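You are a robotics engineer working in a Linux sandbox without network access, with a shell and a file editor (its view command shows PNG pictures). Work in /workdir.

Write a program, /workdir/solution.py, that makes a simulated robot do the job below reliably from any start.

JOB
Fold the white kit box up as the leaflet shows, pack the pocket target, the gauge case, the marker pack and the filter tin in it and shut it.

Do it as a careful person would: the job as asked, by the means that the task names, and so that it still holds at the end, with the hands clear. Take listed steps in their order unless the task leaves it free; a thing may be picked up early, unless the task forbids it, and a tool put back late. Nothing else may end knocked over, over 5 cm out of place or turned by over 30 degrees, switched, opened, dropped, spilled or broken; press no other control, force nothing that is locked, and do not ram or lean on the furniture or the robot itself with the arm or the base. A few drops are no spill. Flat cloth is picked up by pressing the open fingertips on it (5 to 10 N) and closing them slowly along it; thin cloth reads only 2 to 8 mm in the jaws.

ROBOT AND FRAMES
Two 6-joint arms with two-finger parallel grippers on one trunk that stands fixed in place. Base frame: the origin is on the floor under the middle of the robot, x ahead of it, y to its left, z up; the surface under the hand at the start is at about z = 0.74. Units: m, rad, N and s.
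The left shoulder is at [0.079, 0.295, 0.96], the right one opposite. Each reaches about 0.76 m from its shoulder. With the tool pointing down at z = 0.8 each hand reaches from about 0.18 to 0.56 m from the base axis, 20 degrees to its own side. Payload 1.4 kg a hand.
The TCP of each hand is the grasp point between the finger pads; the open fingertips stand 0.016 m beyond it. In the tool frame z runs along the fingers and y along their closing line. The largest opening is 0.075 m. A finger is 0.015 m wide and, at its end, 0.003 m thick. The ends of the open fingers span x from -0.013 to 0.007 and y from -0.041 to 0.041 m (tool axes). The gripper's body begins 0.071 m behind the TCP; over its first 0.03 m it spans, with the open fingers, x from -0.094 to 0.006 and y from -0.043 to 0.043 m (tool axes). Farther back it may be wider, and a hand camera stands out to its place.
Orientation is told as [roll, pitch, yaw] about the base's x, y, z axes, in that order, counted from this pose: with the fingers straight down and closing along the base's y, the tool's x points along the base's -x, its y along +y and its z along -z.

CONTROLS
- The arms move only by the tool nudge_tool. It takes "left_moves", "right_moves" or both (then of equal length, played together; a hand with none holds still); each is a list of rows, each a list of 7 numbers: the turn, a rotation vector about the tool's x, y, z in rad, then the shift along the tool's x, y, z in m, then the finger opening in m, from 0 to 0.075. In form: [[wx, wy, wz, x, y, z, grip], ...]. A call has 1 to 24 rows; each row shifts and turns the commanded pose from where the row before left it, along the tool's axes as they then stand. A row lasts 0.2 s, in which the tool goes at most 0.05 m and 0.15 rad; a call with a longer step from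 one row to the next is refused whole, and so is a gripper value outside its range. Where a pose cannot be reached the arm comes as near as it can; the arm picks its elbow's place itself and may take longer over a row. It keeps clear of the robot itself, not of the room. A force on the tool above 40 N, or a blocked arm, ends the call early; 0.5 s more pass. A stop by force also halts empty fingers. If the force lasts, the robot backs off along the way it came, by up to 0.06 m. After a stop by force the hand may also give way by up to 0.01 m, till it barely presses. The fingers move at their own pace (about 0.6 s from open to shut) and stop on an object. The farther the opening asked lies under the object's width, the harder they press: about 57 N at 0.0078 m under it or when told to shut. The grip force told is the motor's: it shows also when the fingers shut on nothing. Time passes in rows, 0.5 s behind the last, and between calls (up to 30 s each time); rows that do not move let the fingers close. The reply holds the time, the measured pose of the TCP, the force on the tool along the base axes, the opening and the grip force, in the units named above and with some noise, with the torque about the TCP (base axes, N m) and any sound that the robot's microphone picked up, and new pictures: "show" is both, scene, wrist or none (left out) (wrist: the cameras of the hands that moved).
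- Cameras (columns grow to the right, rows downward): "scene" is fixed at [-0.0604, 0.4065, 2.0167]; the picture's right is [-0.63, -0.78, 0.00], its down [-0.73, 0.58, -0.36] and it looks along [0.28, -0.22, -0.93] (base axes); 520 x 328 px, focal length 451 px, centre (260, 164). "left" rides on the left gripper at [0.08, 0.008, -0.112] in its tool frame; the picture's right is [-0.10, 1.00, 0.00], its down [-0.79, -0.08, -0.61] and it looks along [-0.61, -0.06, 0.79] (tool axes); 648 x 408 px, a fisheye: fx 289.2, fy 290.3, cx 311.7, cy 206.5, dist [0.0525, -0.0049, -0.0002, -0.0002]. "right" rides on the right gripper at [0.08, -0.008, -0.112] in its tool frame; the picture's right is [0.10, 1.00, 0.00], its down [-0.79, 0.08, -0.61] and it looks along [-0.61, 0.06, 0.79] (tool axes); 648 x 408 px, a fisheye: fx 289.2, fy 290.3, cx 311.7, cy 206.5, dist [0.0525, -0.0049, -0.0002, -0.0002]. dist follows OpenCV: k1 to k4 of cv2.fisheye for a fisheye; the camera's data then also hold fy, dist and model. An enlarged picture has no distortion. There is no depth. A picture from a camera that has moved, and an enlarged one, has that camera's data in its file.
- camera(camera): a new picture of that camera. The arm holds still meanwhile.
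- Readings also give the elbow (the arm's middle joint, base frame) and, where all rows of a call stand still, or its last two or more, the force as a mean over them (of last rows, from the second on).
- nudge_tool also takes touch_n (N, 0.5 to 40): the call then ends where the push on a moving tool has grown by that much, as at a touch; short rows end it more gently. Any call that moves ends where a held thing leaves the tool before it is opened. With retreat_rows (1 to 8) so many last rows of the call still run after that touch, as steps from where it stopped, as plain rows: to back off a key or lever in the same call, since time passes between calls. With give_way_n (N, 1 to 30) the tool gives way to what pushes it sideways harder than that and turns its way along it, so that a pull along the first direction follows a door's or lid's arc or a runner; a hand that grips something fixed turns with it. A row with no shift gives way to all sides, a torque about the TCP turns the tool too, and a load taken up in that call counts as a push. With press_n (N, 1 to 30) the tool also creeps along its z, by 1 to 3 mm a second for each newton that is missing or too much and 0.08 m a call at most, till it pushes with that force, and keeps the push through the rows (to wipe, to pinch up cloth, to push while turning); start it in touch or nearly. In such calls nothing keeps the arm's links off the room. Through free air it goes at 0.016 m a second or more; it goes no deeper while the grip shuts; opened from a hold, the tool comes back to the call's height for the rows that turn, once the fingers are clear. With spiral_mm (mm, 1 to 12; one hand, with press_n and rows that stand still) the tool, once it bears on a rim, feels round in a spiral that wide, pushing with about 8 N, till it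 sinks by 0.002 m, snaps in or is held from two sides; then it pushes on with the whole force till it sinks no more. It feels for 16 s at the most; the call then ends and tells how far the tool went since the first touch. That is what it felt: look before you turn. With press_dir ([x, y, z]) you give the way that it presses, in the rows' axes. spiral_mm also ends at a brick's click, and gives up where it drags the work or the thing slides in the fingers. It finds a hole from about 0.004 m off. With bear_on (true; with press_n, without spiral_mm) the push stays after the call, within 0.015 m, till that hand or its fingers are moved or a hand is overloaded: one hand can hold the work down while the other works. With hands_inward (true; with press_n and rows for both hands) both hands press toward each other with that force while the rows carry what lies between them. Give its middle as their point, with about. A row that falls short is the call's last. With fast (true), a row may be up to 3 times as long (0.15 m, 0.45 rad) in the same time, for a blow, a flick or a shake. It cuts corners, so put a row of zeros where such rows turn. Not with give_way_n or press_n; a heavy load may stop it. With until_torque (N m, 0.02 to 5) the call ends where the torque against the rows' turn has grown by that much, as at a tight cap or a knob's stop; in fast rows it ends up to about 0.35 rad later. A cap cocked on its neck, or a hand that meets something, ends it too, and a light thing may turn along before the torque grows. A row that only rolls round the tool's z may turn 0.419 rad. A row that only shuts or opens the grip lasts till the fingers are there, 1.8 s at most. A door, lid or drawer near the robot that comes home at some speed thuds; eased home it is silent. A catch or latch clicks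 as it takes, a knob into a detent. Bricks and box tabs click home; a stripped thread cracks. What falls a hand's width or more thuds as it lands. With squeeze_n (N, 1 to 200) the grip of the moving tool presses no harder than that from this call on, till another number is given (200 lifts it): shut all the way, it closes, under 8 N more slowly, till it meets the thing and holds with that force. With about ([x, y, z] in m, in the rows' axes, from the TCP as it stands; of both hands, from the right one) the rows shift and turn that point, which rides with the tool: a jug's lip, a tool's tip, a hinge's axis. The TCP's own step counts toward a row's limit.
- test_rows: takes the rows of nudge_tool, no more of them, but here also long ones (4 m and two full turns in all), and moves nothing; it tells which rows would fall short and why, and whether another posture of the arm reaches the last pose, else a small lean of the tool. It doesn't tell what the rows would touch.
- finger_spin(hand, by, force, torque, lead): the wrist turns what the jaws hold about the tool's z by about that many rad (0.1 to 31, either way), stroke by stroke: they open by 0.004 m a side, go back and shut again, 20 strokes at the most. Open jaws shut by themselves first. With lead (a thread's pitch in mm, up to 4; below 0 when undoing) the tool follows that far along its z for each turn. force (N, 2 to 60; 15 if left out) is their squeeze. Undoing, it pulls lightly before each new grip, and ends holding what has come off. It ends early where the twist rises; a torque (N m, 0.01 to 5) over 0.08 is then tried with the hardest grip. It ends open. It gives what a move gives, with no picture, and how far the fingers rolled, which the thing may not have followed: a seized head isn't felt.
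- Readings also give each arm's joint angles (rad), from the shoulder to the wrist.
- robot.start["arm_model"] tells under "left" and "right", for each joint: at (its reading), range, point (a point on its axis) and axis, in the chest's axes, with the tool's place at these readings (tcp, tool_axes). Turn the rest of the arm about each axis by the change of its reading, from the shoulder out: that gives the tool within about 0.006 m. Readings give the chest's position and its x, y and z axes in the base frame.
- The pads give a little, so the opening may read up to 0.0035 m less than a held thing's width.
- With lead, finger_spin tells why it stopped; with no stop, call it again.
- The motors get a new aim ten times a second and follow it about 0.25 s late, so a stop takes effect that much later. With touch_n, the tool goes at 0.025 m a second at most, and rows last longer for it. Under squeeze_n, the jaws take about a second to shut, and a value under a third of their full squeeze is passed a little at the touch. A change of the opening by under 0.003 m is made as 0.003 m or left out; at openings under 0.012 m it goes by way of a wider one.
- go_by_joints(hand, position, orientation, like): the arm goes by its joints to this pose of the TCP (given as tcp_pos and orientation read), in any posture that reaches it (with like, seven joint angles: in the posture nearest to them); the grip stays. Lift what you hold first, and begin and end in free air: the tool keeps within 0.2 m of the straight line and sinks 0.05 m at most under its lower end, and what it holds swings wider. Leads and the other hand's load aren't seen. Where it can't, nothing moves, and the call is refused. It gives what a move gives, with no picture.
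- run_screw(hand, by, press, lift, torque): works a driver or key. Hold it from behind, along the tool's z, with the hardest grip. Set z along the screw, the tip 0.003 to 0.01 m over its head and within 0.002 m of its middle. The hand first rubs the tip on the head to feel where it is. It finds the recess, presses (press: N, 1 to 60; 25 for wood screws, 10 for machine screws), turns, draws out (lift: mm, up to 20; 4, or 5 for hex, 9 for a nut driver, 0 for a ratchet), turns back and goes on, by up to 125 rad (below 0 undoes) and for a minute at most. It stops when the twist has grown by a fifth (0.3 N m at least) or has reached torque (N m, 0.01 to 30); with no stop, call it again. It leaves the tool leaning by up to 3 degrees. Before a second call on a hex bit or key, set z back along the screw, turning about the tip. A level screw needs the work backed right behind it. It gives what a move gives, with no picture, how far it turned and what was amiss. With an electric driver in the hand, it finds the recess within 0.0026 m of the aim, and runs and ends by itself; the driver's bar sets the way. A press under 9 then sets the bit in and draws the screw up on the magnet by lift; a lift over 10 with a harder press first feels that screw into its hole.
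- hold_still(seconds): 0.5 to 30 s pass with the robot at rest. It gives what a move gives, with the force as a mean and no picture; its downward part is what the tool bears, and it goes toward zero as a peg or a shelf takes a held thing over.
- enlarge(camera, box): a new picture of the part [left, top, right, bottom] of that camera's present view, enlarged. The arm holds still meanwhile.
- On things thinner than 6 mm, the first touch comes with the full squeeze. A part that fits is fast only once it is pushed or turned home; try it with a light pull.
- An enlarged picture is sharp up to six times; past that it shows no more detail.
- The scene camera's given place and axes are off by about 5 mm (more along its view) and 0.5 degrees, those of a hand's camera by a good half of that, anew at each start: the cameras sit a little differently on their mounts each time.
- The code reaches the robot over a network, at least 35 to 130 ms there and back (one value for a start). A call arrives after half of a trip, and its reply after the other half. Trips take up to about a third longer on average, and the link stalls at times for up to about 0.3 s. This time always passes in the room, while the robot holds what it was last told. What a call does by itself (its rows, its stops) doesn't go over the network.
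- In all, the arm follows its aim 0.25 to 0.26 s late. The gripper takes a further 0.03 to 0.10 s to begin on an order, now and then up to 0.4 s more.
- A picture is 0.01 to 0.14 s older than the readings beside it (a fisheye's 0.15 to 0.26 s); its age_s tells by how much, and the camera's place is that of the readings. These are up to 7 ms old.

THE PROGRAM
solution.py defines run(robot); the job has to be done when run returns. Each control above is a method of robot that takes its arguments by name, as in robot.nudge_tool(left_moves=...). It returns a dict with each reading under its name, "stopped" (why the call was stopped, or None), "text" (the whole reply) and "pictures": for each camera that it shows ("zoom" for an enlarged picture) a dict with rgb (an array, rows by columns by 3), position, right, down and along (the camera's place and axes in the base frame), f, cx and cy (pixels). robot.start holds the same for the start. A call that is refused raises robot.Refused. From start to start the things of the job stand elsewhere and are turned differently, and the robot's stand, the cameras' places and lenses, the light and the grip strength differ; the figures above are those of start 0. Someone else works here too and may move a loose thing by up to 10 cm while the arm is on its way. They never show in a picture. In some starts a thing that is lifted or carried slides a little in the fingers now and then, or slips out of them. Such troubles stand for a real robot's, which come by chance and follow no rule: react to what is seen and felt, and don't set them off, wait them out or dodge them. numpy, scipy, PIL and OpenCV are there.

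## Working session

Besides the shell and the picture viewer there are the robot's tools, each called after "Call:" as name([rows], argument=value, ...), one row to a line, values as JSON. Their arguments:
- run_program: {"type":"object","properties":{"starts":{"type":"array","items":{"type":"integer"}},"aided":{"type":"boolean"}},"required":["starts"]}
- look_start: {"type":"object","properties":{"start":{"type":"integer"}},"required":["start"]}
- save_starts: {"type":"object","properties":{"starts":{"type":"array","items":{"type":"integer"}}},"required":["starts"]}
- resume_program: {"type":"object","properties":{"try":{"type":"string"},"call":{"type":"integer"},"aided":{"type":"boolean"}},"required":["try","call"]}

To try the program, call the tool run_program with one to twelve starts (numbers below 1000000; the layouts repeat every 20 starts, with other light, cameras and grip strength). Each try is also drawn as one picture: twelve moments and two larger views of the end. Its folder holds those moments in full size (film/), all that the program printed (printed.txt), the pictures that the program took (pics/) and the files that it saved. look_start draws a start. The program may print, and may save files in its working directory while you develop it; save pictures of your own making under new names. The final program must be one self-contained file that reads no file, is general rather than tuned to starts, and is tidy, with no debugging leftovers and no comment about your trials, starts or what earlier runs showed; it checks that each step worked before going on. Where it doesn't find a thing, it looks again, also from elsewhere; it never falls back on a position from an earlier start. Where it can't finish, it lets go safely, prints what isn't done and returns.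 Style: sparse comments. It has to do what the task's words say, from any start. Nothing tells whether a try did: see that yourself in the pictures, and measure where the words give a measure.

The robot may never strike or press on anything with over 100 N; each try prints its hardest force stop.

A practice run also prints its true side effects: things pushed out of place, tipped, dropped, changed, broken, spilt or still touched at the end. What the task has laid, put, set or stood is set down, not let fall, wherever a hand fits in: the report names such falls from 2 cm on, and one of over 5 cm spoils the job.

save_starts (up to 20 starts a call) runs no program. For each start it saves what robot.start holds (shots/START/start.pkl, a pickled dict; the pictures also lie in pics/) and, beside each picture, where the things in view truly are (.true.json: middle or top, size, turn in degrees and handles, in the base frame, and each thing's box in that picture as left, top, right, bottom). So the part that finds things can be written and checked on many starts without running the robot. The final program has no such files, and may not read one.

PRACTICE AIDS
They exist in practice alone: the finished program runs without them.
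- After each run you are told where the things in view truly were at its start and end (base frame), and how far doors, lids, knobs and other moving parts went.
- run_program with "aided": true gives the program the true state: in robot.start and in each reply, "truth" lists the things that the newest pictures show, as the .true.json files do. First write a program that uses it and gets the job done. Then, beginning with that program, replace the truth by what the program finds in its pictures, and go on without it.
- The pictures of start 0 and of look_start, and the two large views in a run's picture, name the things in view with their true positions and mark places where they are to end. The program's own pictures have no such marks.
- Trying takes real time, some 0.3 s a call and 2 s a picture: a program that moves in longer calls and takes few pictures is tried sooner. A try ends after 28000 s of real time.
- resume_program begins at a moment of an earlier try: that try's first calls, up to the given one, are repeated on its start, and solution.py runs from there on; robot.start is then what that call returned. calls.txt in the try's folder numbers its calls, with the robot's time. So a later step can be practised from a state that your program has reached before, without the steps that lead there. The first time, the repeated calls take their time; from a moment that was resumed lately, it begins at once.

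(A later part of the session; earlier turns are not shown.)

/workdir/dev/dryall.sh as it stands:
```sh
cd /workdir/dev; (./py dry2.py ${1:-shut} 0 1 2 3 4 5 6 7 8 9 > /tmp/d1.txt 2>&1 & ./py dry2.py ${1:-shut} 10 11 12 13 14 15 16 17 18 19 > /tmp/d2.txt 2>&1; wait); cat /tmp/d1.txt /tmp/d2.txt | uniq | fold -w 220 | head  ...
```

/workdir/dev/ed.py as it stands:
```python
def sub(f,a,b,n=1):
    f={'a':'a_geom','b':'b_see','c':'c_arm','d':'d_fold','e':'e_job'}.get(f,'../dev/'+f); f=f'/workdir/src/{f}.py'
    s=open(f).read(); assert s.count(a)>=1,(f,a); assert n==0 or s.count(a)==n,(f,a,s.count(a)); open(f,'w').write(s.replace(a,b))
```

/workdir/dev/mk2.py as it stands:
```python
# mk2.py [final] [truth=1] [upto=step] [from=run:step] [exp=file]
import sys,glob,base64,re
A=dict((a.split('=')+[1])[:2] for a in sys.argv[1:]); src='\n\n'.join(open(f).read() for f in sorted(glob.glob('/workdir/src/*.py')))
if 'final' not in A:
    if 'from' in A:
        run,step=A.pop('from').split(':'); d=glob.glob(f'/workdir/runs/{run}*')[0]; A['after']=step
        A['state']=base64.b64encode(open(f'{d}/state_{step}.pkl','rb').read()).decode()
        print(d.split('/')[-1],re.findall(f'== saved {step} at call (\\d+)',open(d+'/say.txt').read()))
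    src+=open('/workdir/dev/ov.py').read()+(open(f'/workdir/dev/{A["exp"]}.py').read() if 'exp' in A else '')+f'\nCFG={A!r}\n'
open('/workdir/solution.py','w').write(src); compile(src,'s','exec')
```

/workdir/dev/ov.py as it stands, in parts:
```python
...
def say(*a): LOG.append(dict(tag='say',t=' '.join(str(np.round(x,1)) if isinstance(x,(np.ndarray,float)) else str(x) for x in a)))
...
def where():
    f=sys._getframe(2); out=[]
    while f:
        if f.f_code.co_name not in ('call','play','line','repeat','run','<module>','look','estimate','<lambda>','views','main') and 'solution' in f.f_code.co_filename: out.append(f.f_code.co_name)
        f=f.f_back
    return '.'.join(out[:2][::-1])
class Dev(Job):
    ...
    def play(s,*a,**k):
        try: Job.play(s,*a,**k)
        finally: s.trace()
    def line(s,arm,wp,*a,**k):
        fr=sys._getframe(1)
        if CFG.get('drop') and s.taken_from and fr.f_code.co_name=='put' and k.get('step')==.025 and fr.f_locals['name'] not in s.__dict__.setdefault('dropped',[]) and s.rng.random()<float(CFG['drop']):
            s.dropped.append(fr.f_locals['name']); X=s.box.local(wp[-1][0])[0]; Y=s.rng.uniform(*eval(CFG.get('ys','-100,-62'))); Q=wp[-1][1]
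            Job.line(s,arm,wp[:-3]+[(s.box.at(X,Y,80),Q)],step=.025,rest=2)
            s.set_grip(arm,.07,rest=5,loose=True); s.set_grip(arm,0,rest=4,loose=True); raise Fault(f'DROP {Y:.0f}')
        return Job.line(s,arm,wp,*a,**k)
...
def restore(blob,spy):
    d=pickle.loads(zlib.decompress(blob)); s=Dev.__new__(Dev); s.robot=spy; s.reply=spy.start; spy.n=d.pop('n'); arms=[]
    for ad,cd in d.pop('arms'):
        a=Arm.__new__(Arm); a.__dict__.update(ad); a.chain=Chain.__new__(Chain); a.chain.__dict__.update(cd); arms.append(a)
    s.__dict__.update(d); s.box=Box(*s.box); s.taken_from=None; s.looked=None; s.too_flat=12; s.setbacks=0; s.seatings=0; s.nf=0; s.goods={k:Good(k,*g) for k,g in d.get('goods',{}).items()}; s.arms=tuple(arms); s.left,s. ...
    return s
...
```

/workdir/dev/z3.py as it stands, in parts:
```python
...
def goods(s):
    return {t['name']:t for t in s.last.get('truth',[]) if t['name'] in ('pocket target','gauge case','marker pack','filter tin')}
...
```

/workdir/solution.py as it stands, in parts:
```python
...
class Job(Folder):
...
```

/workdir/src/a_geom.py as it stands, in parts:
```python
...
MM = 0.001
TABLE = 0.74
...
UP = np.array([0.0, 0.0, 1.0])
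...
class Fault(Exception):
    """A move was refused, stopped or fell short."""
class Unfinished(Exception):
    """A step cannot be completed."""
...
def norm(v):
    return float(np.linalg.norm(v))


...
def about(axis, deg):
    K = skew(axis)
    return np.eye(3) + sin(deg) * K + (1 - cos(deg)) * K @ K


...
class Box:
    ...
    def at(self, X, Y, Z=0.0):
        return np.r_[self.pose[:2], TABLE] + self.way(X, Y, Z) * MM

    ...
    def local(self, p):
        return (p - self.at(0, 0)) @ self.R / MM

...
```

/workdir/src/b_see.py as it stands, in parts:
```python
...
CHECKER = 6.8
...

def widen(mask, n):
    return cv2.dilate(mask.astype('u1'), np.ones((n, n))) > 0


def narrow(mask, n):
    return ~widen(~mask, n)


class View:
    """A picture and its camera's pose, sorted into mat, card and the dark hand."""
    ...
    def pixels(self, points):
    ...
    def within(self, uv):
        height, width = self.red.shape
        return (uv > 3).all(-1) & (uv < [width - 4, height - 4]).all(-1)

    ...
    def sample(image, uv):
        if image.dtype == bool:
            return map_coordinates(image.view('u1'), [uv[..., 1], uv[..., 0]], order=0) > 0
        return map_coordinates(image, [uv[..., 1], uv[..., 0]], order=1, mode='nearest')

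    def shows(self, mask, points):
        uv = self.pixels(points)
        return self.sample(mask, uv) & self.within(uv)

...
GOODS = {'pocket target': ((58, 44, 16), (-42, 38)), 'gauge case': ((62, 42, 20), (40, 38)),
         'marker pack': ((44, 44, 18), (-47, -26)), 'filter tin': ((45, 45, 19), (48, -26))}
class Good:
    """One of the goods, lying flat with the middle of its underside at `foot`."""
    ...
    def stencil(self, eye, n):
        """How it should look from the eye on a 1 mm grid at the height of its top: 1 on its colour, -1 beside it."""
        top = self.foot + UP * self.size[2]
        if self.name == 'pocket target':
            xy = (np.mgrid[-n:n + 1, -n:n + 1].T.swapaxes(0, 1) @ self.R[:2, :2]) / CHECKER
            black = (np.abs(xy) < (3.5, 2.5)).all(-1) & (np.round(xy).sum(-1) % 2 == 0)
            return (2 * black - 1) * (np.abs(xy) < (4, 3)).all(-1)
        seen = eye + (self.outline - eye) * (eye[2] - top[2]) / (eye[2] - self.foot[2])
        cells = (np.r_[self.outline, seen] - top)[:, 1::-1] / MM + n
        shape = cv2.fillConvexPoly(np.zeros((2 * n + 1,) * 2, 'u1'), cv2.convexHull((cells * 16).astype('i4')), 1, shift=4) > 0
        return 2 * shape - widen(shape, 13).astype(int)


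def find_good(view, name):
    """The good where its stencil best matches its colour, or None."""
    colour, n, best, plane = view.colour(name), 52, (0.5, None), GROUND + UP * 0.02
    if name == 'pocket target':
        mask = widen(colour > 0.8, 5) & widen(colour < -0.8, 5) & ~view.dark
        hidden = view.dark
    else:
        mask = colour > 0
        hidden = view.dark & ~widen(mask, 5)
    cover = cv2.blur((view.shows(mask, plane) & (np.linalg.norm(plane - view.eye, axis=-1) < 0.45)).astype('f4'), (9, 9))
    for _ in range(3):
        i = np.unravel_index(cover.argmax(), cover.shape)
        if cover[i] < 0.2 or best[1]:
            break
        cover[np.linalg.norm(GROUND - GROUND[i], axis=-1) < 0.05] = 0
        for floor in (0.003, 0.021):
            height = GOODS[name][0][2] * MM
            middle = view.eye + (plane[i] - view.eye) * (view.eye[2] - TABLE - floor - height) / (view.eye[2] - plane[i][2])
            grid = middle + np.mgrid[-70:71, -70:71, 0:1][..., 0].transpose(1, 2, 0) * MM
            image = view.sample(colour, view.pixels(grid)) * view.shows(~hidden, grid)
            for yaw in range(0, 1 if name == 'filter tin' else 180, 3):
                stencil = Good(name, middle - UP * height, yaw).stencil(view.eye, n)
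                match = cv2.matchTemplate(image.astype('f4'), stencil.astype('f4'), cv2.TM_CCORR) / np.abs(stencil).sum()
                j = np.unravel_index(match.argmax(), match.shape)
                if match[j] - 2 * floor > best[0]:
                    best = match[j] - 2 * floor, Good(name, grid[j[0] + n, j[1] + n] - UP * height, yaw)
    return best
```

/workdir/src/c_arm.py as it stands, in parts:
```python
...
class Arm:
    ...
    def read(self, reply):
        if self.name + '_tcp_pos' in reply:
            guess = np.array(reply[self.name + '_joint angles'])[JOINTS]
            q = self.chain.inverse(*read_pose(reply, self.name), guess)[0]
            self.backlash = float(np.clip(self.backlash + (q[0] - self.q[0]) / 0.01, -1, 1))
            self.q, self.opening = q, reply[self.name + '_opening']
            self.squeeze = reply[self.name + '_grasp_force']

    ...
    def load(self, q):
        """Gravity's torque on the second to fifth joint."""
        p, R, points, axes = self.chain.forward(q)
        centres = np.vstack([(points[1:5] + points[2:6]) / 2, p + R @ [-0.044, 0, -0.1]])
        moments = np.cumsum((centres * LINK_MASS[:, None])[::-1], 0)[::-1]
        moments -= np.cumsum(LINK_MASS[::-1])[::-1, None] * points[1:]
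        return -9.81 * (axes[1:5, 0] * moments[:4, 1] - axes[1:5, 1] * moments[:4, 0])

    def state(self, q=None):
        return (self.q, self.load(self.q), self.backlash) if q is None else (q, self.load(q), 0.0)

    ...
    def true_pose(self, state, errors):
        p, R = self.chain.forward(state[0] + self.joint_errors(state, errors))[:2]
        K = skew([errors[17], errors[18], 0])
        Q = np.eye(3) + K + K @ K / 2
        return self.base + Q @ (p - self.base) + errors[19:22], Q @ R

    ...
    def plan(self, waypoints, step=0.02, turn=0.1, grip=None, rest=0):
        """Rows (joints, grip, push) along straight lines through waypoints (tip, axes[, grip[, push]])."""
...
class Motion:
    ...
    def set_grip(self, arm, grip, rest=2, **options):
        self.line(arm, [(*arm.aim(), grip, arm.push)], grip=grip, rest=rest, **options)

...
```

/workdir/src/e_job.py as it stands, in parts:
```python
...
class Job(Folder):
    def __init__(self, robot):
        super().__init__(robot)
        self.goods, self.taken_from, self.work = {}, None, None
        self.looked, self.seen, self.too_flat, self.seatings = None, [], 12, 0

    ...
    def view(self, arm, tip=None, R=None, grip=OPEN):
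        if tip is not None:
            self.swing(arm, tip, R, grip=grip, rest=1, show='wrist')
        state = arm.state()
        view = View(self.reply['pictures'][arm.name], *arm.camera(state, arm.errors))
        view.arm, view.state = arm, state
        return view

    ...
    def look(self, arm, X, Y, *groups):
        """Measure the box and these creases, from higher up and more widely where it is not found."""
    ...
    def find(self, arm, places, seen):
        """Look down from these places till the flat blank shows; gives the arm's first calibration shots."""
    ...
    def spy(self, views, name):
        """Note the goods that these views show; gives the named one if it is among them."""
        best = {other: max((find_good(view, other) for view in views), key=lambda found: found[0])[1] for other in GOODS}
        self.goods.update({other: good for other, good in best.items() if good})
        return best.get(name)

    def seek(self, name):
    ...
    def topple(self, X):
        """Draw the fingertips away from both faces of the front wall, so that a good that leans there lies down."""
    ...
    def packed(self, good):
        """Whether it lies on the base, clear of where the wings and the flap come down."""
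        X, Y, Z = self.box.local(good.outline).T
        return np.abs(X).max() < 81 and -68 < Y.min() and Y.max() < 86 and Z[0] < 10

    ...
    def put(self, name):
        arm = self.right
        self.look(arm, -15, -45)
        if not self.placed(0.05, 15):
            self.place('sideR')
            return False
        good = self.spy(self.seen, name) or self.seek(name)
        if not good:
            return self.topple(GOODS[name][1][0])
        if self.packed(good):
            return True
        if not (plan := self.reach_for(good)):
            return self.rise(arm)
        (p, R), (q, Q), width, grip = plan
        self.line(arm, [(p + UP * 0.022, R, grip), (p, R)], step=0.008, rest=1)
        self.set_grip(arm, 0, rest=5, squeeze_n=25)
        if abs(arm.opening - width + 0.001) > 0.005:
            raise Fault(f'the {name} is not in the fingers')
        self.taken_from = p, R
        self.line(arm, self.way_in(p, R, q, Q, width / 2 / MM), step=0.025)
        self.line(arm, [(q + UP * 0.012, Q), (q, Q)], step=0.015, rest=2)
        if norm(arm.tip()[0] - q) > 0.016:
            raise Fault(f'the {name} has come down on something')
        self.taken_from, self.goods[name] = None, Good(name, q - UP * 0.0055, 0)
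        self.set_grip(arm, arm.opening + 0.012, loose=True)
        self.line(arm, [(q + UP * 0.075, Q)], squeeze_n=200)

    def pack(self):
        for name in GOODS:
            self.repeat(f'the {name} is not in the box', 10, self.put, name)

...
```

```bash
cd /workdir/dev && sed -i 's/s\.seen\b/s.noted/g' dry2.py && sed -n 36,75p dry2.py | cut -c1-260; bash dryall.sh 2>&1 | tail | cut -c1-230; python3 mk2.py strict=12 from=109_start124:back_wall drop=1 seed=1
```

```text
    def view(s,arm,tip=None,R=None,grip=OPEN):
        if tip is not None: s.swing(arm,tip,R,grip=grip,rest=1,show='wrist')
    def views(s,*a,**k):
        v=Job.views(s,*a,**k)
        if len(v)<2: s.note('VIEWS',len(v))
        return v
    def estimate(s,*a,**k): return s.box
    def find(s,arm,places,seen): s.view(arm,np.r_[places[0],.96],arm.upright(np.r_[places[0],.96])); return [0]
    def learn(s,view,shots,spans): shots.append(0); return True
    def map_table(s,v):
        x,y=GROUND[...,0],GROUND[...,1]; t=s.tray
        free=~((abs(x-t[0])<.115)&(abs(y-t[1])<.085))&~((x>t[0]+.175-.122*(y-t[1]-.51))&(y>t[1]+.1)&(y<t[1]+.515))
        s.table_edge=t[0]-.19; s.room=(distance_transform_edt(free)-distance_transform_edt(~free))*CELL
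    def spy(s,v,name): return s.goods.get(name)
    def plan_pick(s,g): r=Job.plan_pick(s,g); s.w=r[2]; s.note('lean',g.name[:4],round(np.degrees(np.arccos(-r[0][1][2,2])))) if os.environ.get('V') else 0; s.noted.clear(); return r
    def set(s,**k): s.box=s.box.bent(**k)
    def jog(s,d=.006,a=1.5): s.box=s.box.moved(s.box.pose+s.rng.normal(size=3)*[d,d,a])
    def lever(s,n,*a): Job.lever(s,n,*a); s.set(**{'inner' if n=='roll' else n:14}); s.jog(.003)
    def flatten(s,n,e,*a):
        Job.flatten(s,n,e,*a); s.set(**{n:78}); s.box=s.box.moved(s.box.pose-s.box.crease(n,e).out*.03*('side' in n)); s.jog()
    def crush(s,n,*a): Job.crush(s,n,*a); s.set(**{n:92,'fear'+n[-1]:-38,'bear'+n[-1]:-38} if 'side' in n else {n:96})
    def carry(s,*a): Job.carry(s,*a); s.jog(.003,1)
    def swing_ear(s,n,*a): Job.swing_ear(s,n,*a); s.set(**{n:88})
    def raise_front(s,*a): Job.raise_front(s,*a); s.set(front=48,top=20,inner=35)
    def seat_tabs(s,*a): Job.seat_tabs(s,*a); s.set(front=90,top=82,inner=98); s.heard='click click'
    def overfold(s,n,*a): Job.overfold(s,n,*a); s.set(**{n:66})
    def lift_lid(s): Job.lift_lid(s); s.set(back=40,lid=8,flap=50)
    def tuck_flap(s): Job.tuck_flap(s); s.set(back=88,lid=94,flap=85)
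def go(n,upto):
    r=R0(); r.start=pickle.load(open(f'/workdir/shots/{n}/start.pkl','rb')); s=Dry(r); s.rng=np.random.default_rng(n); s.noted=set(); s.faults=0
    T={}
    for f in glob.glob(f'/workdir/shots/{n}/**/*.true.json',recursive=True):
        t=json.load(open(f)); T.update({x['name']:x for x in (t if isinstance(t,list) else t['things'])})
    b=T['white kit box']; s.box=Box([*b['centre'][:2],b['yaw']]); s.tray=np.r_[TRAY[n],.744]
    s.goods={k:Good(k,s.tray+[x*.052,y*.038,0],0) for k,(x,y) in zip(GOODS,((-1,1),(-1,-1),(1,1),(1,-1)))}
    for a in s.arms: a.errors[:6]=s.rng.normal(size=6)*[.01,.02,.02,.04,.04,.04]
    print(n,end=' ')
    try:
        for st in Job.STEPS:
            getattr(s,st.__name__)()
0 ok 534 151; 1 ok 517 148; 2 ok 532 151; 3 ok 532 151; 4 ok 517 145; 5 ok 532 151; 6 ok 532 151; 7 ok 532 151; 8 ok 532 151; 9 ok 517 145; 10 ok 533 151; 11 ok 517 145; 12 ok 518 145; 13 ok 517 145; 14 ok 517 145; 15 ok
 532 151; 16 ok 532 151; 17 ok 533 151; 18 ok 533 151; 19 ok 533 151; 
109_start124 ['422']
```

Call:
resume_program(try="109_start124", call=422, aided=true)

```text
start 124: the program ran to its end; ended at 1667 s after 292 calls; force stops 1, the hardest at 40 N; side effects: kit target was dropped, not set down; pocket target was let fall 7 cm into its place; picture: runs/110_start124/film.png
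truly, at the start (base frame, m): white kit box middle [0.483, 0.223, 0.741], turned 173.0 degrees; pocket target middle [0.393, -0.184, 0.752], turned -90.0 degrees; white kit box inside top [0.483, 0.221, 0.743], turned 173.0 degrees; gauge case middle [0.393, -0.26, 0.754], turned -90.0 degrees; marker pack middle [0.497, -0.184, 0.753], turned -90.0 degrees; filter tin middle [0.497, -0.26, 0.753], turned -90.0 degrees; white kit box right back ear middle [0.355, 0.128, 0.741], turned to 0.0 degrees (shut 90.0, open 0.0); white kit box right lid wing middle [0.351, 0.018, 0.741], turned to 0.0 degrees (shut 90.0, open 0.0); kit goods tray middle [0.445, -0.222, 0.746], turned -90.0 degrees; white kit box lid flap middle [0.443, -0.092, 0.741], turned to 0.0 degrees (shut 90.0, open 0.0); white kit box back wall middle [0.469, 0.113, 0.741], turned to -0.0 degrees (shut 90.0, open 0.0); white kit box right side middle [0.368, 0.237, 0.741], turned to 0.0 degrees (shut 90.0, open 0.0); white kit box lid middle [0.456, 0.008, 0.741], turned to 0.0 degrees (shut 90.0, open 0.0); white kit box left lid wing middle [0.56, -0.008, 0.741], turned to 0.0 degrees (shut 90.0, open 0.0); white kit box right front ear middle [0.382, 0.349, 0.741], turned to -0.0 degrees (shut 90.0, open 0.0); white kit box left back ear middle [0.584, 0.099, 0.741], turned to 0.0 degrees (shut 90.0, open 0.0)
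truly, at the end (base frame, m): white kit box middle [0.389, 0.059, 0.741], turned -1.0 degrees; pocket target middle [0.346, -0.087, 0.748], turned 89.0 degrees; white kit box inside top [0.389, 0.061, 0.743], turned -1.0 degrees; gauge case middle [0.393, -0.26, 0.754], turned -90.0 degrees; marker pack middle [0.497, -0.184, 0.753], turned -90.0 degrees; filter tin middle [0.497, -0.26, 0.753], turned -90.0 degrees; white kit box wall top middle [0.388, -0.024, 0.79], turned to 88.4 degrees (shut 90.0, open 0.0); white kit box left front ear middle [0.325, -0.024, 0.766], turned to 89.6 degrees (shut 90.0, open 0.0); white kit box front wall middle [0.388, -0.028, 0.766], turned to 89.4 degrees (shut 90.0, open 0.0); white kit box inner wall middle [0.388, -0.02, 0.766], turned to 90.7 degrees (shut 90.0, open 0.0); white kit box right front ear middle [0.45, -0.025, 0.765], turned to 89.6 degrees (shut 90.0, open 0.0); white kit box left side middle [0.297, 0.06, 0.766], turned to 89.2 degrees (shut 90.0, open 0.0); kit goods tray middle [0.445, -0.222, 0.746], turned -90.0 degrees; white kit box right side middle [0.48, 0.058, 0.766], turned to 90.1 degrees (shut 90.0, open 0.0); white kit box lid flap middle [0.391, 0.307, 0.898], turned to 49.4 degrees (shut 90.0, open 0.0); white kit box left back ear middle [0.324, 0.143, 0.766], turned to 89.9 degrees (shut 90.0, open 0.0)
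truly, parts that move: white kit box right back ear turns from 90 (shut) to 0 (open) degrees: 0 at the start, -57.8 to 155.3 on the way, 89.9 at the end; white kit box right lid wing turns from 90 (shut) to 0 (open) degrees: 0 at the start, 0 to 169.3 on the way, 94.3 at the end; white kit box lid flap turns from 90 (shut) to 0 (open) degrees: 0 at the start, -0.1 to 128 on the way, 49.4 at the end; white kit box back wall turns from 90 (shut) to 0 (open) degrees: -0 at the start, -1 to 89.6 on the way, 40.4 at the end; white kit box right side turns from 90 (shut) to 0 (open) degrees: 0 at the start, 0 to 157.7 on the way, 90.1 at the end; white kit box lid turns from 90 (shut) to 0 (open) degrees: 0 at the start, -1.4 to 1.9 on the way, -0 at the end; white kit box left lid wing turns from 90 (shut) to 0 (open) degrees: 0 at the start, 0 to 170.7 on the way, 94.2 at the end; white kit box right front ear turns from 90 (shut) to 0 (open) degrees: -0 at the start, -57.5 to 154.7 on the way, 89.6 at the end
Not done: the pocket target is not in the box
```

```bash
cd /workdir/dev && cat > pk.sh <<'EOF'
#!/bin/bash
# packing digest
for f in /workdir/runs/$1*/say.txt; do echo "## $f"; grep -E "^spy|FAULT|END|topple|pack.put|look.*(put|lid)|(pocke|gauge|marke|filte)\[" $f | sed -n "${2:-1},${3:-200}p" | awk '/^spy/ && /ERR/ && !/None/ {next} {print}' | sed -E 's/ w\[[^]]*\]//; s/ F\[[^]]*\]//; s/ +/ /g' | cut -c1-170; done
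EOF
chmod +x pk.sh; ./pk.sh 110 | grep -vE "pack.put R[^a-z]*e[^a-z]*o[0-9./]* *$"
```

```text
## /workdir/runs/110_start124/say.txt
look 425 pack.put [398 62 -1] 0.4s ERR [1 1 1] top-7 inner+8 fearL-3
 431 put.set_grip R[4 -240 6] e[-1 1 -2] o43.6/21 pocke[393 -182 752 -90 0] 
 432 pack.put R[-43 -85 76] e[-1 -3 -4] o43.6/21 pocke[346 -25 822 -90 0] 
 433 put.set_grip R[-42 -83 77] e[-0 -2 -3] o69.6/0 pocke[346 -87 748 89 180] 
FAULT 434 pack DROP -81 ['put', 'line']
look 442 pack.put [398 62 -1] 0.3s ERR [1 1 1] top-7 inner+8 fearL-4
spy 442 pocket None 
spy 443 pocket None 
spy 444 pocket None 
spy 445 pocket None 
spy 446 pocket None 
spy 447 pocket None 
spy 448 pocket None 
spy 449 pocket None 
 450 topple.swing 
 451 topple.swing R[-42 -66 96] e[0 1 -4] o0.0/46 
 452 put.topple R[-44 -67 65] e[-2 -0 -1] o0.0/46 
 453 put.topple R[-44 -67 58] e[-2 -0 -2] o0.0/46 
 454 put.topple R[-44 -68 53] e[-2 -1 -1] o0.0/46 
 455 put.topple R[-44 -67 46] e[-2 -0 -2] o0.0/46 
 456 put.topple R[-44 -67 41] e[-2 0 -1] o0.0/46 
 457 put.topple R[-44 -67 34] e[-2 -0 -2] o0.0/46 
 458 put.topple R[-43 -67 29] e[-1 0 -1] o0.0/46 
 459 put.topple R[-40 -3 90] e[2 -0 -0] o0.0/46 
 460 topple.swing 
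 461 topple.swing R[-42 -100 100] e[-0 -0 -0] o0.0/46 
 462 put.topple R[-44 -102 62] e[-2 -2 -4] o0.0/46 
 463 put.topple R[-44 -102 59] e[-2 -2 -1] o0.0/46 
 464 put.topple R[-43 -102 52] e[-1 -2 -2] o0.0/46 
 465 put.topple R[-44 -102 47] e[-2 -2 -1] o0.0/46 
 466 put.topple R[-44 -102 40] e[-2 -2 -2] o0.0/46 
 467 put.topple R[-44 -102 34] e[-2 -2 -2] o0.0/46 
 468 put.topple R[-44 -103 27] e[-2 -3 -3] o0.0/46 
 469 put.topple R[-43 -165 89] e[-1 -1 -1] o0.0/46 
look 472 pack.put [398 62 -1] 0.4s ERR [1 1 0] top-7 inner+8 fearL-4
spy 472 pocket None 
spy 473 pocket None 
spy 474 pocket None 
spy 475 pocket None 
spy 476 pocket None 
spy 477 pocket None 
spy 478 pocket None 
spy 479 pocket None 
 480 topple.swing 
 481 topple.swing R[-41 -66 99] e[1 1 -1] o0.0/43 
 482 put.topple R[-43 -67 65] e[-1 0 -1] o0.0/42 
 483 put.topple R[-43 -67 59] e[-1 -0 -1] o0.0/43 
 484 put.topple R[-43 -67 53] e[-1 0 -1] o0.0/43 
 485 put.topple R[-44 -67 47] e[-2 -0 -1] o0.0/42 
 486 put.topple R[-44 -68 41] e[-2 -1 -1] o0.0/43 
 487 put.topple R[-44 -67 34] e[-2 -0 -2] o0.0/44 
 488 put.topple R[-44 -68 28] e[-2 -1 -2] o0.0/43 
 489 put.topple R[-41 -3 89] e[1 0 -1] o0.0/43 
 490 topple.swing 
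 491 topple.swing R[-41 -100 99] e[1 0 -1] o0.0/43 
 492 put.topple R[-43 -101 65] e[-1 -1 -1] o0.0/43 
 493 put.topple R[-43 -100 59] e[-1 -0 -1] o0.0/43 
 494 put.topple R[-44 -101 52] e[-2 -1 -2] o0.0/43 
 495 put.topple R[-44 -101 47] e[-2 -1 -1] o0.0/43 
 496 put.topple R[-44 -101 41] e[-2 -1 -1] o0.0/43 
 497 put.topple R[-43 -101 34] e[-1 -1 -2] o0.0/43 
 498 put.topple R[-44 -101 29] e[-2 -1 -1] o0.0/43 
 499 put.topple R[-42 -165 89] e[-0 -1 -1] o0.0/43 
look 502 pack.put [398 62 -1] 0.4s ERR [1 2 1] top-7 inner+8 fearL-4
spy 502 pocket None 
spy 503 pocket None 
spy 504 pocket None 
spy 505 pocket None 
spy 506 pocket None 
spy 507 pocket None 
spy 508 pocket None 
spy 509 pocket None 
 510 topple.swing 
 511 topple.swing R[-41 -66 100] e[1 1 -0] o0.0/44 
 512 put.topple R[-43 -67 65] e[-1 -0 -1] o0.0/44 
 513 put.topple R[-44 -67 59] e[-2 -0 -1] o0.0/44 
 514 put.topple R[-44 -68 51] e[-2 -1 -3] o0.0/43 
 515 put.topple R[-43 -67 47] e[-1 -0 -1] o0.0/43 
 516 put.topple R[-44 -68 40] e[-2 -1 -2] o0.0/44 
 517 put.topple R[-44 -68 34] e[-2 -1 -2] o0.0/44 
 518 put.topple R[-43 -67 29] e[-1 -0 -1] o0.0/44 
 519 put.topple R[-41 -4 88] e[1 -1 -2] o0.0/44 
 520 topple.swing 
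 521 topple.swing R[-42 -99 99] e[-0 1 -1] o0.0/44 
 522 put.topple R[-43 -100 64] e[-1 -0 -2] o0.0/44 
 523 put.topple R[-44 -101 58] e[-2 -1 -2] o0.0/44 
 524 put.topple R[-44 -101 52] e[-2 -1 -2] o0.0/44 
 525 put.topple R[-44 -101 46] e[-2 -1 -2] o0.0/43 
 526 put.topple R[-44 -101 41] e[-2 -1 -1] o0.0/43 
 527 put.topple R[-44 -100 35] e[-2 -0 -1] o0.0/44 
 528 put.topple R[-44 -100 28] e[-2 -0 -2] o0.0/43 
 529 put.topple R[-43 -164 89] e[-1 0 -1] o0.0/44 
look 532 pack.put [398 63 -0] 0.4s ERR [1 2 1] top-7 inner+8 fearL-4
spy 532 pocket None 
spy 533 pocket None 
spy 534 pocket None 
spy 535 pocket None 
spy 536 pocket None 
spy 537 pocket None 
spy 538 pocket None 
spy 539 pocket None 
 540 topple.swing 
 541 topple.swing R[-41 -65 97] e[1 2 -3] o0.0/42 
 542 put.topple R[-44 -67 64] e[-2 -0 -2] o0.0/42 
 543 put.topple R[-43 -67 58] e[-1 -0 -2] o0.0/42 
 544 put.topple R[-43 -67 52] e[-1 0 -2] o0.0/42 
 545 put.topple R[-43 -67 47] e[-1 0 -1] o0.0/42 
 546 put.topple R[-44 -67 40] e[-2 -0 -2] o0.0/42 
 547 put.topple R[-44 -67 34] e[-2 -0 -2] o0.0/43 
 548 put.topple R[-44 -67 28] e[-2 -0 -2] o0.0/42 
 549 put.topple R[-41 -4 89] e[1 -1 -1] o0.0/42 
 550 topple.swing 
 551 topple.swing R[-43 -99 99] e[-1 1 -1] o0.0/42 
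 552 put.topple R[-44 -100 64] e[-2 -0 -2] o0.0/42 
 553 put.topple R[-44 -101 58] e[-2 -1 -2] o0.0/42 
 554 put.topple R[-44 -100 53] e[-2 -0 -1] o0.0/42 
 555 put.topple R[-44 -101 46] e[-2 -1 -2] o0.0/42 
 556 put.topple R[-44 -101 39] e[-2 -1 -3] o0.0/42 
 557 put.topple R[-44 -101 34] e[-2 -1 -2] o0.0/42 
 558 put.topple R[-43 -100 28] e[-1 -0 -2] o0.0/43 
 559 put.topple R[-44 -165 89] e[-2 -1 -1] o0.0/42 
look 562 pack.put [398 62 -1] 0.6s ERR [1 2 1] top-7 inner+8 fearL-4
spy 562 pocket None 
spy 563 pocket None 
spy 564 pocket None 
spy 565 pocket None 
spy 566 pocket None 
spy 567 pocket None 
spy 568 pocket None 
spy 569 pocket None 
 570 topple.swing 
 571 topple.swing R[-43 -68 98] e[-1 -1 -2] o0.0/44 
 572 put.topple R[-43 -68 64] e[-1 -1 -2] o0.0/44 
 573 put.topple R[-44 -68 58] e[-2 -1 -2] o0.0/44 
 574 put.topple R[-43 -68 52] e[-1 -1 -2] o0.0/44 
 575 put.topple R[-43 -68 46] e[-1 -1 -2] o0.0/44 
 576 put.topple R[-44 -68 41] e[-2 -1 -1] o0.0/44 
 577 put.topple R[-43 -68 34] e[-1 -1 -2] o0.0/44 
 578 put.topple R[-44 -68 28] e[-2 -1 -2] o0.0/44 
 579 put.topple R[-41 -4 89] e[1 -1 -1] o0.0/44 
 580 topple.swing 
 581 topple.swing R[-41 -99 99] e[1 1 -1] o0.0/43 
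 582 put.topple R[-43 -101 64] e[-1 -1 -2] o0.0/44 
 583 put.topple R[-43 -101 58] e[-1 -1 -2] o0.0/44 
 584 put.topple R[-43 -101 53] e[-1 -1 -1] o0.0/44 
 585 put.topple R[-43 -101 46] e[-1 -1 -2] o0.0/44 
 586 put.topple R[-43 -101 41] e[-1 -1 -1] o0.0/44 
 587 put.topple R[-43 -101 34] e[-1 -1 -2] o0.0/44 
 588 put.topple R[-44 -101 28] e[-2 -1 -2] o0.0/44 
 589 put.topple R[-44 -164 90] e[-2 -0 -0] o0.0/44 
look 592 pack.put [398 63 -1] 0.4s ERR [1 2 1] top-7 inner+8 fearL-4
spy 592 pocket None 
spy 593 pocket None 
spy 594 pocket None 
spy 595 pocket None 
spy 596 pocket None 
spy 597 pocket None 
spy 598 pocket None 
spy 599 pocket None 
 600 topple.swing 
 601 topple.swing R[-40 -65 98] e[2 2 -2] o0.0/43 
 602 put.topple R[-43 -68 64] e[-1 -1 -2] o0.0/44 
 603 put.topple R[-43 -67 58] e[-1 -0 -2] o0.0/44 
 604 put.topple R[-43 -67 52] e[-1 -0 -2] o0.0/44 
 605 put.topple R[-43 -68 46] e[-1 -1 -2] o0.0/44 
 606 put.topple R[-44 -68 40] e[-2 -1 -2] o0.0/44 
 607 put.topple R[-44 -68 33] e[-2 -1 -3] o0.0/44 
 608 put.topple R[-44 -68 28] e[-2 -1 -2] o0.0/43 
 609 put.topple R[-40 -3 90] e[2 -0 -0] o0.0/43 
 610 topple.swing 
 611 topple.swing R[-42 -99 99] e[-0 1 -1] o0.0/43 
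 612 put.topple R[-44 -101 62] e[-2 -1 -4] o0.0/44 
 613 put.topple R[-43 -100 59] e[-1 0 -1] o0.0/43 
 614 put.topple R[-44 -101 53] e[-2 -1 -1] o0.0/44 
 615 put.topple R[-44 -101 47] e[-2 -1 -1] o0.0/44 
 616 put.topple R[-44 -101 41] e[-2 -1 -1] o0.0/44 
 617 put.topple R[-44 -101 35] e[-2 -1 -1] o0.0/43 
 618 put.topple R[-44 -100 29] e[-2 -0 -1] o0.0/43 
 619 put.topple R[-43 -164 89] e[-1 -0 -1] o0.0/44 
look 622 pack.put [398 62 -1] 0.4s ERR [1 2 1] top-7 inner+8 fearL-4
spy 622 pocket None 
spy 623 pocket None 
spy 624 pocket None 
spy 625 pocket None 
spy 626 pocket None 
spy 627 pocket None 
spy 628 pocket None 
spy 629 pocket None 
 630 topple.swing 
 631 topple.swing R[-43 -67 97] e[-1 -0 -3] o0.0/45 
 632 put.topple R[-42 -68 65] e[-0 -1 -1] o0.0/44 
 633 put.topple R[-43 -67 58] e[-1 -0 -2] o0.0/45 
 634 put.topple R[-43 -67 53] e[-1 0 -1] o0.0/44 
 635 put.topple R[-43 -67 47] e[-1 -0 -1] o0.0/45 
 636 put.topple R[-43 -67 40] e[-1 0 -2] o0.0/45 
 637 put.topple R[-43 -67 34] e[-1 0 -2] o0.0/45 
```

```bash
cd /workdir && python3 - <<'EOF'
import pickle,cv2,numpy as np
L=pickle.load(open('/workdir/runs/110_start124/log.pkl','rb'))
V={e['n']:e for e in L if e['tag']=='view'}
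print(list(V)[:16])
L2=pickle.load(open('/workdir/runs/109_start124/log.pkl','rb'))
V2={e['n']:e for e in L2 if e['tag']=='view'}
im=lambda e:cv2.imdecode(e['pic']['rgb'],1)[:,:,::-1]
a=[im(V[440]),im(V[444])]
b=cv2.resize(im(V2[434])[10:146,220:436],None,fx=3,fy=3,interpolation=cv2.INTER_CUBIC); c=cv2.resize(im(V2[427])[80:216,200:416],None,fx=3,fy=3,interpolation=cv2.INTER_CUBIC)
cv2.imwrite('/tmp/a.png',cv2.resize(np.vstack([np.hstack(a),np.hstack([b,c])]),None,fx=.8,fy=.8,interpolation=cv2.INTER_AREA))
EOF
```

```text
[423, 424, 425, 428, 429, 440, 441, 442, 443, 444, 445, 446, 447, 448, 449, 470]
```

View /tmp/a.png

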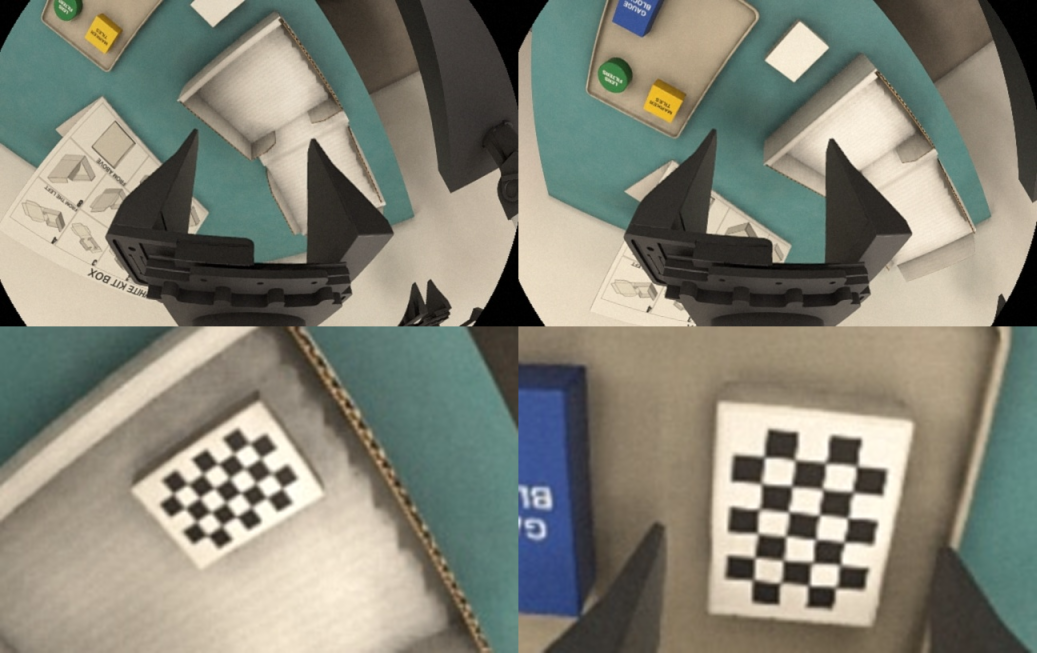

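```bash
cd /workdir/dev && cat > /tmp/fd.py <<'EOF'
import pickle,glob,sys,time
src='\n'.join(open(f).read() for f in sorted(glob.glob('/workdir/src/*.py'))); exec(src)
def find_plain(view):
    grid = np.r_[view.eye[:2], TABLE + 0.018] + np.mgrid[-110:111, -110:111, 0:1][..., 0].transpose(1, 2, 0) * 2 * MM
    uv = view.pixels(grid)
    light = np.log(view.sample(view.rgb[..., 2], uv)).astype('f4')
    plain = narrow(view.within(uv) & ~view.sample(view.dark, uv), 21) & (np.abs(view.sample(view.tint, uv) + 0.36) < 0.25)
    best = (0.0, None)
    for yaw in range(0, 180, 4):
        x, y = (np.mgrid[-22:23, -22:23].transpose(1, 2, 0) * 2 @ about(UP, yaw)[:2, :2]).transpose(2, 0, 1)
        steps = []
        for out, along in ((x - 29, y / 22), (-x - 29, y / 22), (y - 22, x / 29), (-y - 22, x / 29)):
          for h in (-.45,.45):
            inner, outer = ((np.abs(out - d) < 1.6) & (np.abs(along-h) < 0.42) for d in (-2.6, 2.6))
            steps.append(cv2.filter2D(light, -1, inner / inner.sum() - outer / outer.sum()))
        score = np.min(steps, 0) * plain
        i = np.unravel_index(score.argmax(), score.shape)
        if score[i] > best[0]:
            best = score[i], Good('pocket target', grid[i] - UP * 0.016, yaw)
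    return best
P,N=[],[]
for f in sys.argv[1:]:
    L=pickle.load(open(f+'/log.pkl','rb')); n0=int([e['t'] for e in L if e['tag']=='say' and 'saved back_wall' in e['t']][0].split()[5]) if '110' not in f[:20] else 0
    V=[e for e in L if e['tag']=='view' and e['n']>n0-3 and e['arm']=='right'][:24]
    for e in V:
        v=View({**e['pic'],'rgb':cv2.imdecode(e['pic']['rgb'],1)},e['eye'],e['axes']); t0=time.time(); s,g=find_plain(v); t=e['T']['goods']['pocket target']
        d=(g.foot[:2]-t[:2]-e['T']['boff'][:2])*1e3 if g else [99,99]
        (P if norm(d)<9 else N).append((round(float(s),2),f[-3:],e['n'],int(norm(d)),g and int((g.yaw-t[3]+45)%90-45)))
print('time',round(time.time()-t0,2),'pos',len(P),np.percentile([p[0] for p in P],[0,5,25,50,75]),'yaw',np.percentile([abs(p[4]) for p in P],[50,95,100]),'neg',len(N),sorted(N)[-5:])
EOF
R=/workdir/runs; (python3 /tmp/fd.py $R/110_start124 $R/109_start12[0-6] & python3 /tmp/fd.py $R/109_start13[0-5]; wait)
```

```text
time 1.74 pos 45 [0.05  0.142 0.32  0.6   0.65 ] yaw [ 0.  4. 35.] neg 68 [(0.13, '120', 440, 13, 37), (0.16, '124', 435, 290, 1), (0.16, '126', 464, 314, 0), (0.17, '120', 399, 174, -43), (0.19, '122', 457, 263, 0)]
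time 2.14 pos 31 [0.18  0.19  0.295 0.5   0.63 ] yaw [0. 1. 4.] neg 89 [(0.16, '134', 357, 342, 1), (0.17, '133', 400, 342, 0), (0.17, '133', 424, 295, 0), (0.18, '131', 386, 329, 1), (0.18, '135', 449, 345, 1)]
```

```bash
cd /workdir/dev && cat > /tmp/e3.py <<'EOF'
from ed import sub
sub('b', """def widen(mask, n):""", """def lattice(n):
    return np.mgrid[-n:n + 1, -n:n + 1, 0:1][..., 0].transpose(1, 2, 0)


def widen(mask, n):""")
sub('b', "xy = (np.mgrid[-n:n + 1, -n:n + 1].T.swapaxes(0, 1) @ self.R[:2, :2]) / CHECKER", "xy = (lattice(n) @ self.R)[..., :2] / CHECKER")
sub('b', "grid = middle + np.mgrid[-70:71, -70:71, 0:1][..., 0].transpose(1, 2, 0) * MM", "grid = middle + lattice(70) * MM")
s=open('/workdir/src/b_see.py').read().rstrip('\n')+'''


def find_face_down(view, box):
    """The pocket target with its plain side up: an oblong that is brighter than its surroundings all round."""
    grid = np.r_[view.eye[:2], TABLE + 0.018] + lattice(110) * 2 * MM
    uv, best = view.pixels(grid), (0.5, None)
    light = np.log(view.sample(view.rgb[..., 2], uv)).astype('f4')
    white = narrow(view.shows(~view.dark, grid), 21) & (np.abs(view.sample(view.tint, uv) + 0.36) < 0.25)
    weight = white * np.where(np.abs(box.local(grid)).max(-1) < 70, 4.5, 2)  # on card it stands out less
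    for yaw in range(0, 180, 4):
        x, y, _ = np.moveaxis(2 * lattice(22) @ about(UP, yaw), -1, 0)
        steps = []
        for (out, along), half in product(((x - 29, y / 22), (-x - 29, y / 22), (y - 22, x / 29), (-y - 22, x / 29)),
                                          (-0.45, 0.45)):
            inner, outer = ((np.abs(out - d) < 1.6) & (np.abs(along - half) < 0.42) for d in (-2.6, 2.6))
            steps.append(cv2.filter2D(light, -1, inner / inner.sum() - outer / outer.sum()))
        score = np.min(steps, 0) * weight
        i = np.unravel_index(score.argmax(), score.shape)
        if score[i] > best[0]:
            best = score[i], Good('pocket target', grid[i] - UP * 0.016, yaw)
    return best
'''
open('/workdir/src/b_see.py','w').write(s)
sub('e', """        best = {other: max((find_good(view, other) for view in views), key=lambda found: found[0])[1] for other in GOODS}
        self.goods.update({other: good for other, good in best.items() if good})
        return best.get(name)
""", """        def best(find, what):
            return max((find(view, what) for view in views), key=lambda found: found[0])[1]

        seen = {other: best(find_good, other) for other in GOODS}
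        if name == 'pocket target' and not seen[name] and self.setbacks:
            seen[name] = best(find_face_down, self.box)
        self.goods.update({other: good for other, good in seen.items() if good})
        return seen.get(name)
""")
sub('e', """        if not good:
            return self.topple(GOODS[name][1][0])
        if self.packed(good):
            return True
""", """        if not good and self.setbacks > 3:
            raise Unfinished(f'the {name} is not to be seen')
        if not good:
            self.topple(GOODS[name][1][0])
            raise Fault(f'the {name} was not lying flat')
        if self.packed(good) and (self.set_down == name or self.setbacks > 4):  # what fell in is set down anew
            return True
""")
sub('e', "self.taken_from, self.goods[name] = None, Good(name, q - UP * 0.0055, 0)", "self.taken_from, self.set_down, self.goods[name] = None, name, Good(name, q - UP * 0.0055, 0)")
sub('e', "self.goods, self.taken_from, self.work = {}, None, None", "self.goods, self.taken_from, self.set_down, self.work = {}, None, None, None")
sub('ov', "s.taken_from=None;", "s.taken_from=s.set_down=None;")
sub('ov', """            Job.line(s,arm,wp[:-3]+[(s.box.at(X,Y,80),Q)],step=.025,rest=2)
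            s.set_grip(arm,.07,rest=5,loose=True); s.set_grip(arm,0,rest=4,loose=True); raise Fault(f'DROP {Y:.0f}')""",
"""            rows=arm.plan(wp,step=.025,rest=3); i=next(i for i,r in enumerate(rows) if s.box.local(arm.true_pose(arm.state(r[0]),arm.errors)[0])[1]>Y)
            s.play({arm:[(q,g if j<i else .06,F) for j,(q,g,F) in enumerate(rows[:i+2]+rows[i+1:i+2]*3)]},loose=True); s.set_grip(arm,0,rest=4,loose=True); raise Fault(f'DROP {Y:.0f}')""")
EOF
PYTHONPATH=. python3 /tmp/e3.py && cat > pk.sh <<'EOF'
#!/bin/bash
# packing digest
for f in /workdir/runs/$1*/say.txt; do echo "## $f"; python3 - $f <<'PY'
import re,sys
out=[];on='saved back_wall' not in open(sys.argv[1]).read()
for l in open(sys.argv[1]):
    if 'saved back_wall' in l: on=True
    if not on: continue
    if l.startswith('FAULT'): out.append('\n !'+' '.join(l.split()[1:2]+l.split()[3:9]))
    elif l.startswith('END'): out.append('\n'+l[:200])
    elif l.startswith('spy'):
        e=re.findall(r'ERR \[(.*)\] (.*)',l)
        out.append('-' if 'None' in l else ('+' if e and max(abs(int(x)) for x in e[0][0].split())<6 else '+'+str(e and e[0])))
    elif 'topple.swing' in l and 'R[' in l: out.append('TOPPLE')
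    for g in re.findall(r'(?:(?:pocke|gauge|marke|filte)\[[^]]*\])|BOX\[[^]]*\]',l):
        if g[0]=='B' or int(g[6:-1].split()[2])<790 or abs(int(g[6:-1].split()[4]))>8: out.append(l.split()[0]+':'+g)
print(' '.join(out))
PY
done
EOF
python3 mk2.py strict=14 from=109_start124:back_wall drop=1 seed=1 ys=-100,-55 upto=pack
```

```text
109_start124 ['422']
```

Call:
resume_program(try="109_start124", call=422, aided=true)

```text
start 124: the program ran to its end; ended at 1415 s after 136 calls; force stops 0; side effects: marker pack was let fall 5 cm into its place; picture: runs/111_start124/film.png
truly, at the start (base frame, m): white kit box middle [0.483, 0.223, 0.741], turned 173.0 degrees; pocket target middle [0.393, -0.184, 0.752], turned -90.0 degrees; white kit box inside top [0.483, 0.221, 0.743], turned 173.0 degrees; gauge case middle [0.393, -0.26, 0.754], turned -90.0 degrees; marker pack middle [0.497, -0.184, 0.753], turned -90.0 degrees; filter tin middle [0.497, -0.26, 0.753], turned -90.0 degrees; white kit box right back ear middle [0.355, 0.128, 0.741], turned to 0.0 degrees (shut 90.0, open 0.0); white kit box right lid wing middle [0.351, 0.018, 0.741], turned to 0.0 degrees (shut 90.0, open 0.0); kit goods tray middle [0.445, -0.222, 0.746], turned -90.0 degrees; white kit box lid flap middle [0.443, -0.092, 0.741], turned to 0.0 degrees (shut 90.0, open 0.0); white kit box back wall middle [0.469, 0.113, 0.741], turned to -0.0 degrees (shut 90.0, open 0.0); white kit box right side middle [0.368, 0.237, 0.741], turned to 0.0 degrees (shut 90.0, open 0.0); white kit box lid middle [0.456, 0.008, 0.741], turned to 0.0 degrees (shut 90.0, open 0.0); white kit box left lid wing middle [0.56, -0.008, 0.741], turned to 0.0 degrees (shut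 90.0, open 0.0); white kit box right front ear middle [0.382, 0.349, 0.741], turned to -0.0 degrees (shut 90.0, open 0.0); white kit box left back ear middle [0.584, 0.099, 0.741], turned to 0.0 degrees (shut 90.0, open 0.0)
truly, at the end (base frame, m): white kit box middle [0.389, 0.06, 0.741], turned -1.0 degrees; pocket target middle [0.351, 0.097, 0.751], turned 88.0 degrees; white kit box inside top [0.389, 0.062, 0.743], turned -1.0 degrees; gauge case middle [0.434, 0.096, 0.753], turned 90.0 degrees; marker pack middle [0.342, 0.031, 0.752], turned 89.0 degrees; filter tin middle [0.44, 0.031, 0.752], turned 88.0 degrees; white kit box wall top middle [0.388, -0.024, 0.79], turned to 88.1 degrees (shut 90.0, open 0.0); white kit box inner wall middle [0.388, -0.02, 0.766], turned to 91.1 degrees (shut 90.0, open 0.0); white kit box front wall middle [0.388, -0.027, 0.766], turned to 89.4 degrees (shut 90.0, open 0.0); white kit box left side middle [0.297, 0.061, 0.766], turned to 89.2 degrees (shut 90.0, open 0.0); white kit box right side middle [0.48, 0.059, 0.766], turned to 90.1 degrees (shut 90.0, open 0.0); white kit box left back ear middle [0.325, 0.144, 0.766], turned to 89.9 degrees (shut 90.0, open 0.0); white kit box lid flap middle [0.391, 0.309, 0.896], turned to 49.4 degrees (shut 90.0, open 0.0); white kit box right back ear middle [0.454, 0.142, 0.765], turned to 89.9 degrees (shut 90.0, open 0.0); white kit box back wall middle [0.39, 0.165, 0.757], turned to 40.0 degrees (shut 90.0, open 0.0); white kit box left lid wing middle [0.305, 0.237, 0.841], turned to 94.2 degrees (shut 90.0, open 0.0)
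truly, parts that move: white kit box right back ear turns from 90 (shut) to 0 (open) degrees: 0 at the start, 0 to 89.9 on the way, 89.9 at the end; white kit box right lid wing turns from 90 (shut) to 0 (open) degrees: 0 at the start, 0 to 94.3 on the way, 94.3 at the end; white kit box lid flap turns from 90 (shut) to 0 (open) degrees: 0 at the start, 0 to 49.4 on the way, 49.4 at the end; white kit box back wall turns from 90 (shut) to 0 (open) degrees: -0 at the start, -0 to 40.4 on the way, 40 at the end; white kit box right side turns from 90 (shut) to 0 (open) degrees: 0 at the start, 0 to 90.1 on the way, 90.1 at the end; white kit box lid turns from 90 (shut) to 0 (open) degrees: 0 at the start, -0.3 to 0 on the way, -0.3 at the end; white kit box left lid wing turns from 90 (shut) to 0 (open) degrees: 0 at the start, 0 to 94.2 on the way, 94.2 at the end; white kit box right front ear turns from 90 (shut) to 0 (open) degrees: -0 at the start, -0 to -0 on the way, -0 at the end
```

```bash
cd /workdir/dev && ./pk.sh 111 | cut -c1-600
```

```text
## /workdir/runs/111_start124/say.txt
+ + + 432:pocke[348 -78 748 88 180] 
 !433 DROP -78 ['put', 'line'] + + + 448:pocke[351 94 786 89 180] 449:pocke[351 95 751 89 180] 450:pocke[351 97 751 88 180] + + + + 461:gauge[427 -92 750 77 180] 
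 !462 DROP -87 ['put', 'line'] + +('-7 1 3', '-2') + 477:gauge[432 92 781 91 178] 478:gauge[434 95 753 91 180] + + + + 490:marke[346 38 752 89 180] 
 !491 DROP -60 ['put', 'line'] + + + 506:marke[349 33 752 91 180] 
 !506 stopped in row 3 (right hand): + + + 522:marke[344 32 791 89 180] 523:marke[343 31 752 89 180] + - + + + 536:filte[441 24 752 89 180] 
 !537 DROP -65 ['put', 'line'] + + + 552:filte[442 32 791 88 180] 553:filte[440 31 753 88 179] + 
END ok bearR=90 wingR=94 flap=49 back=40 sideR=90 lid=-0 wingL=94 fearR=90 bearL=90 front=89 top=88 inner=91 sideL=89 fearL=90
```

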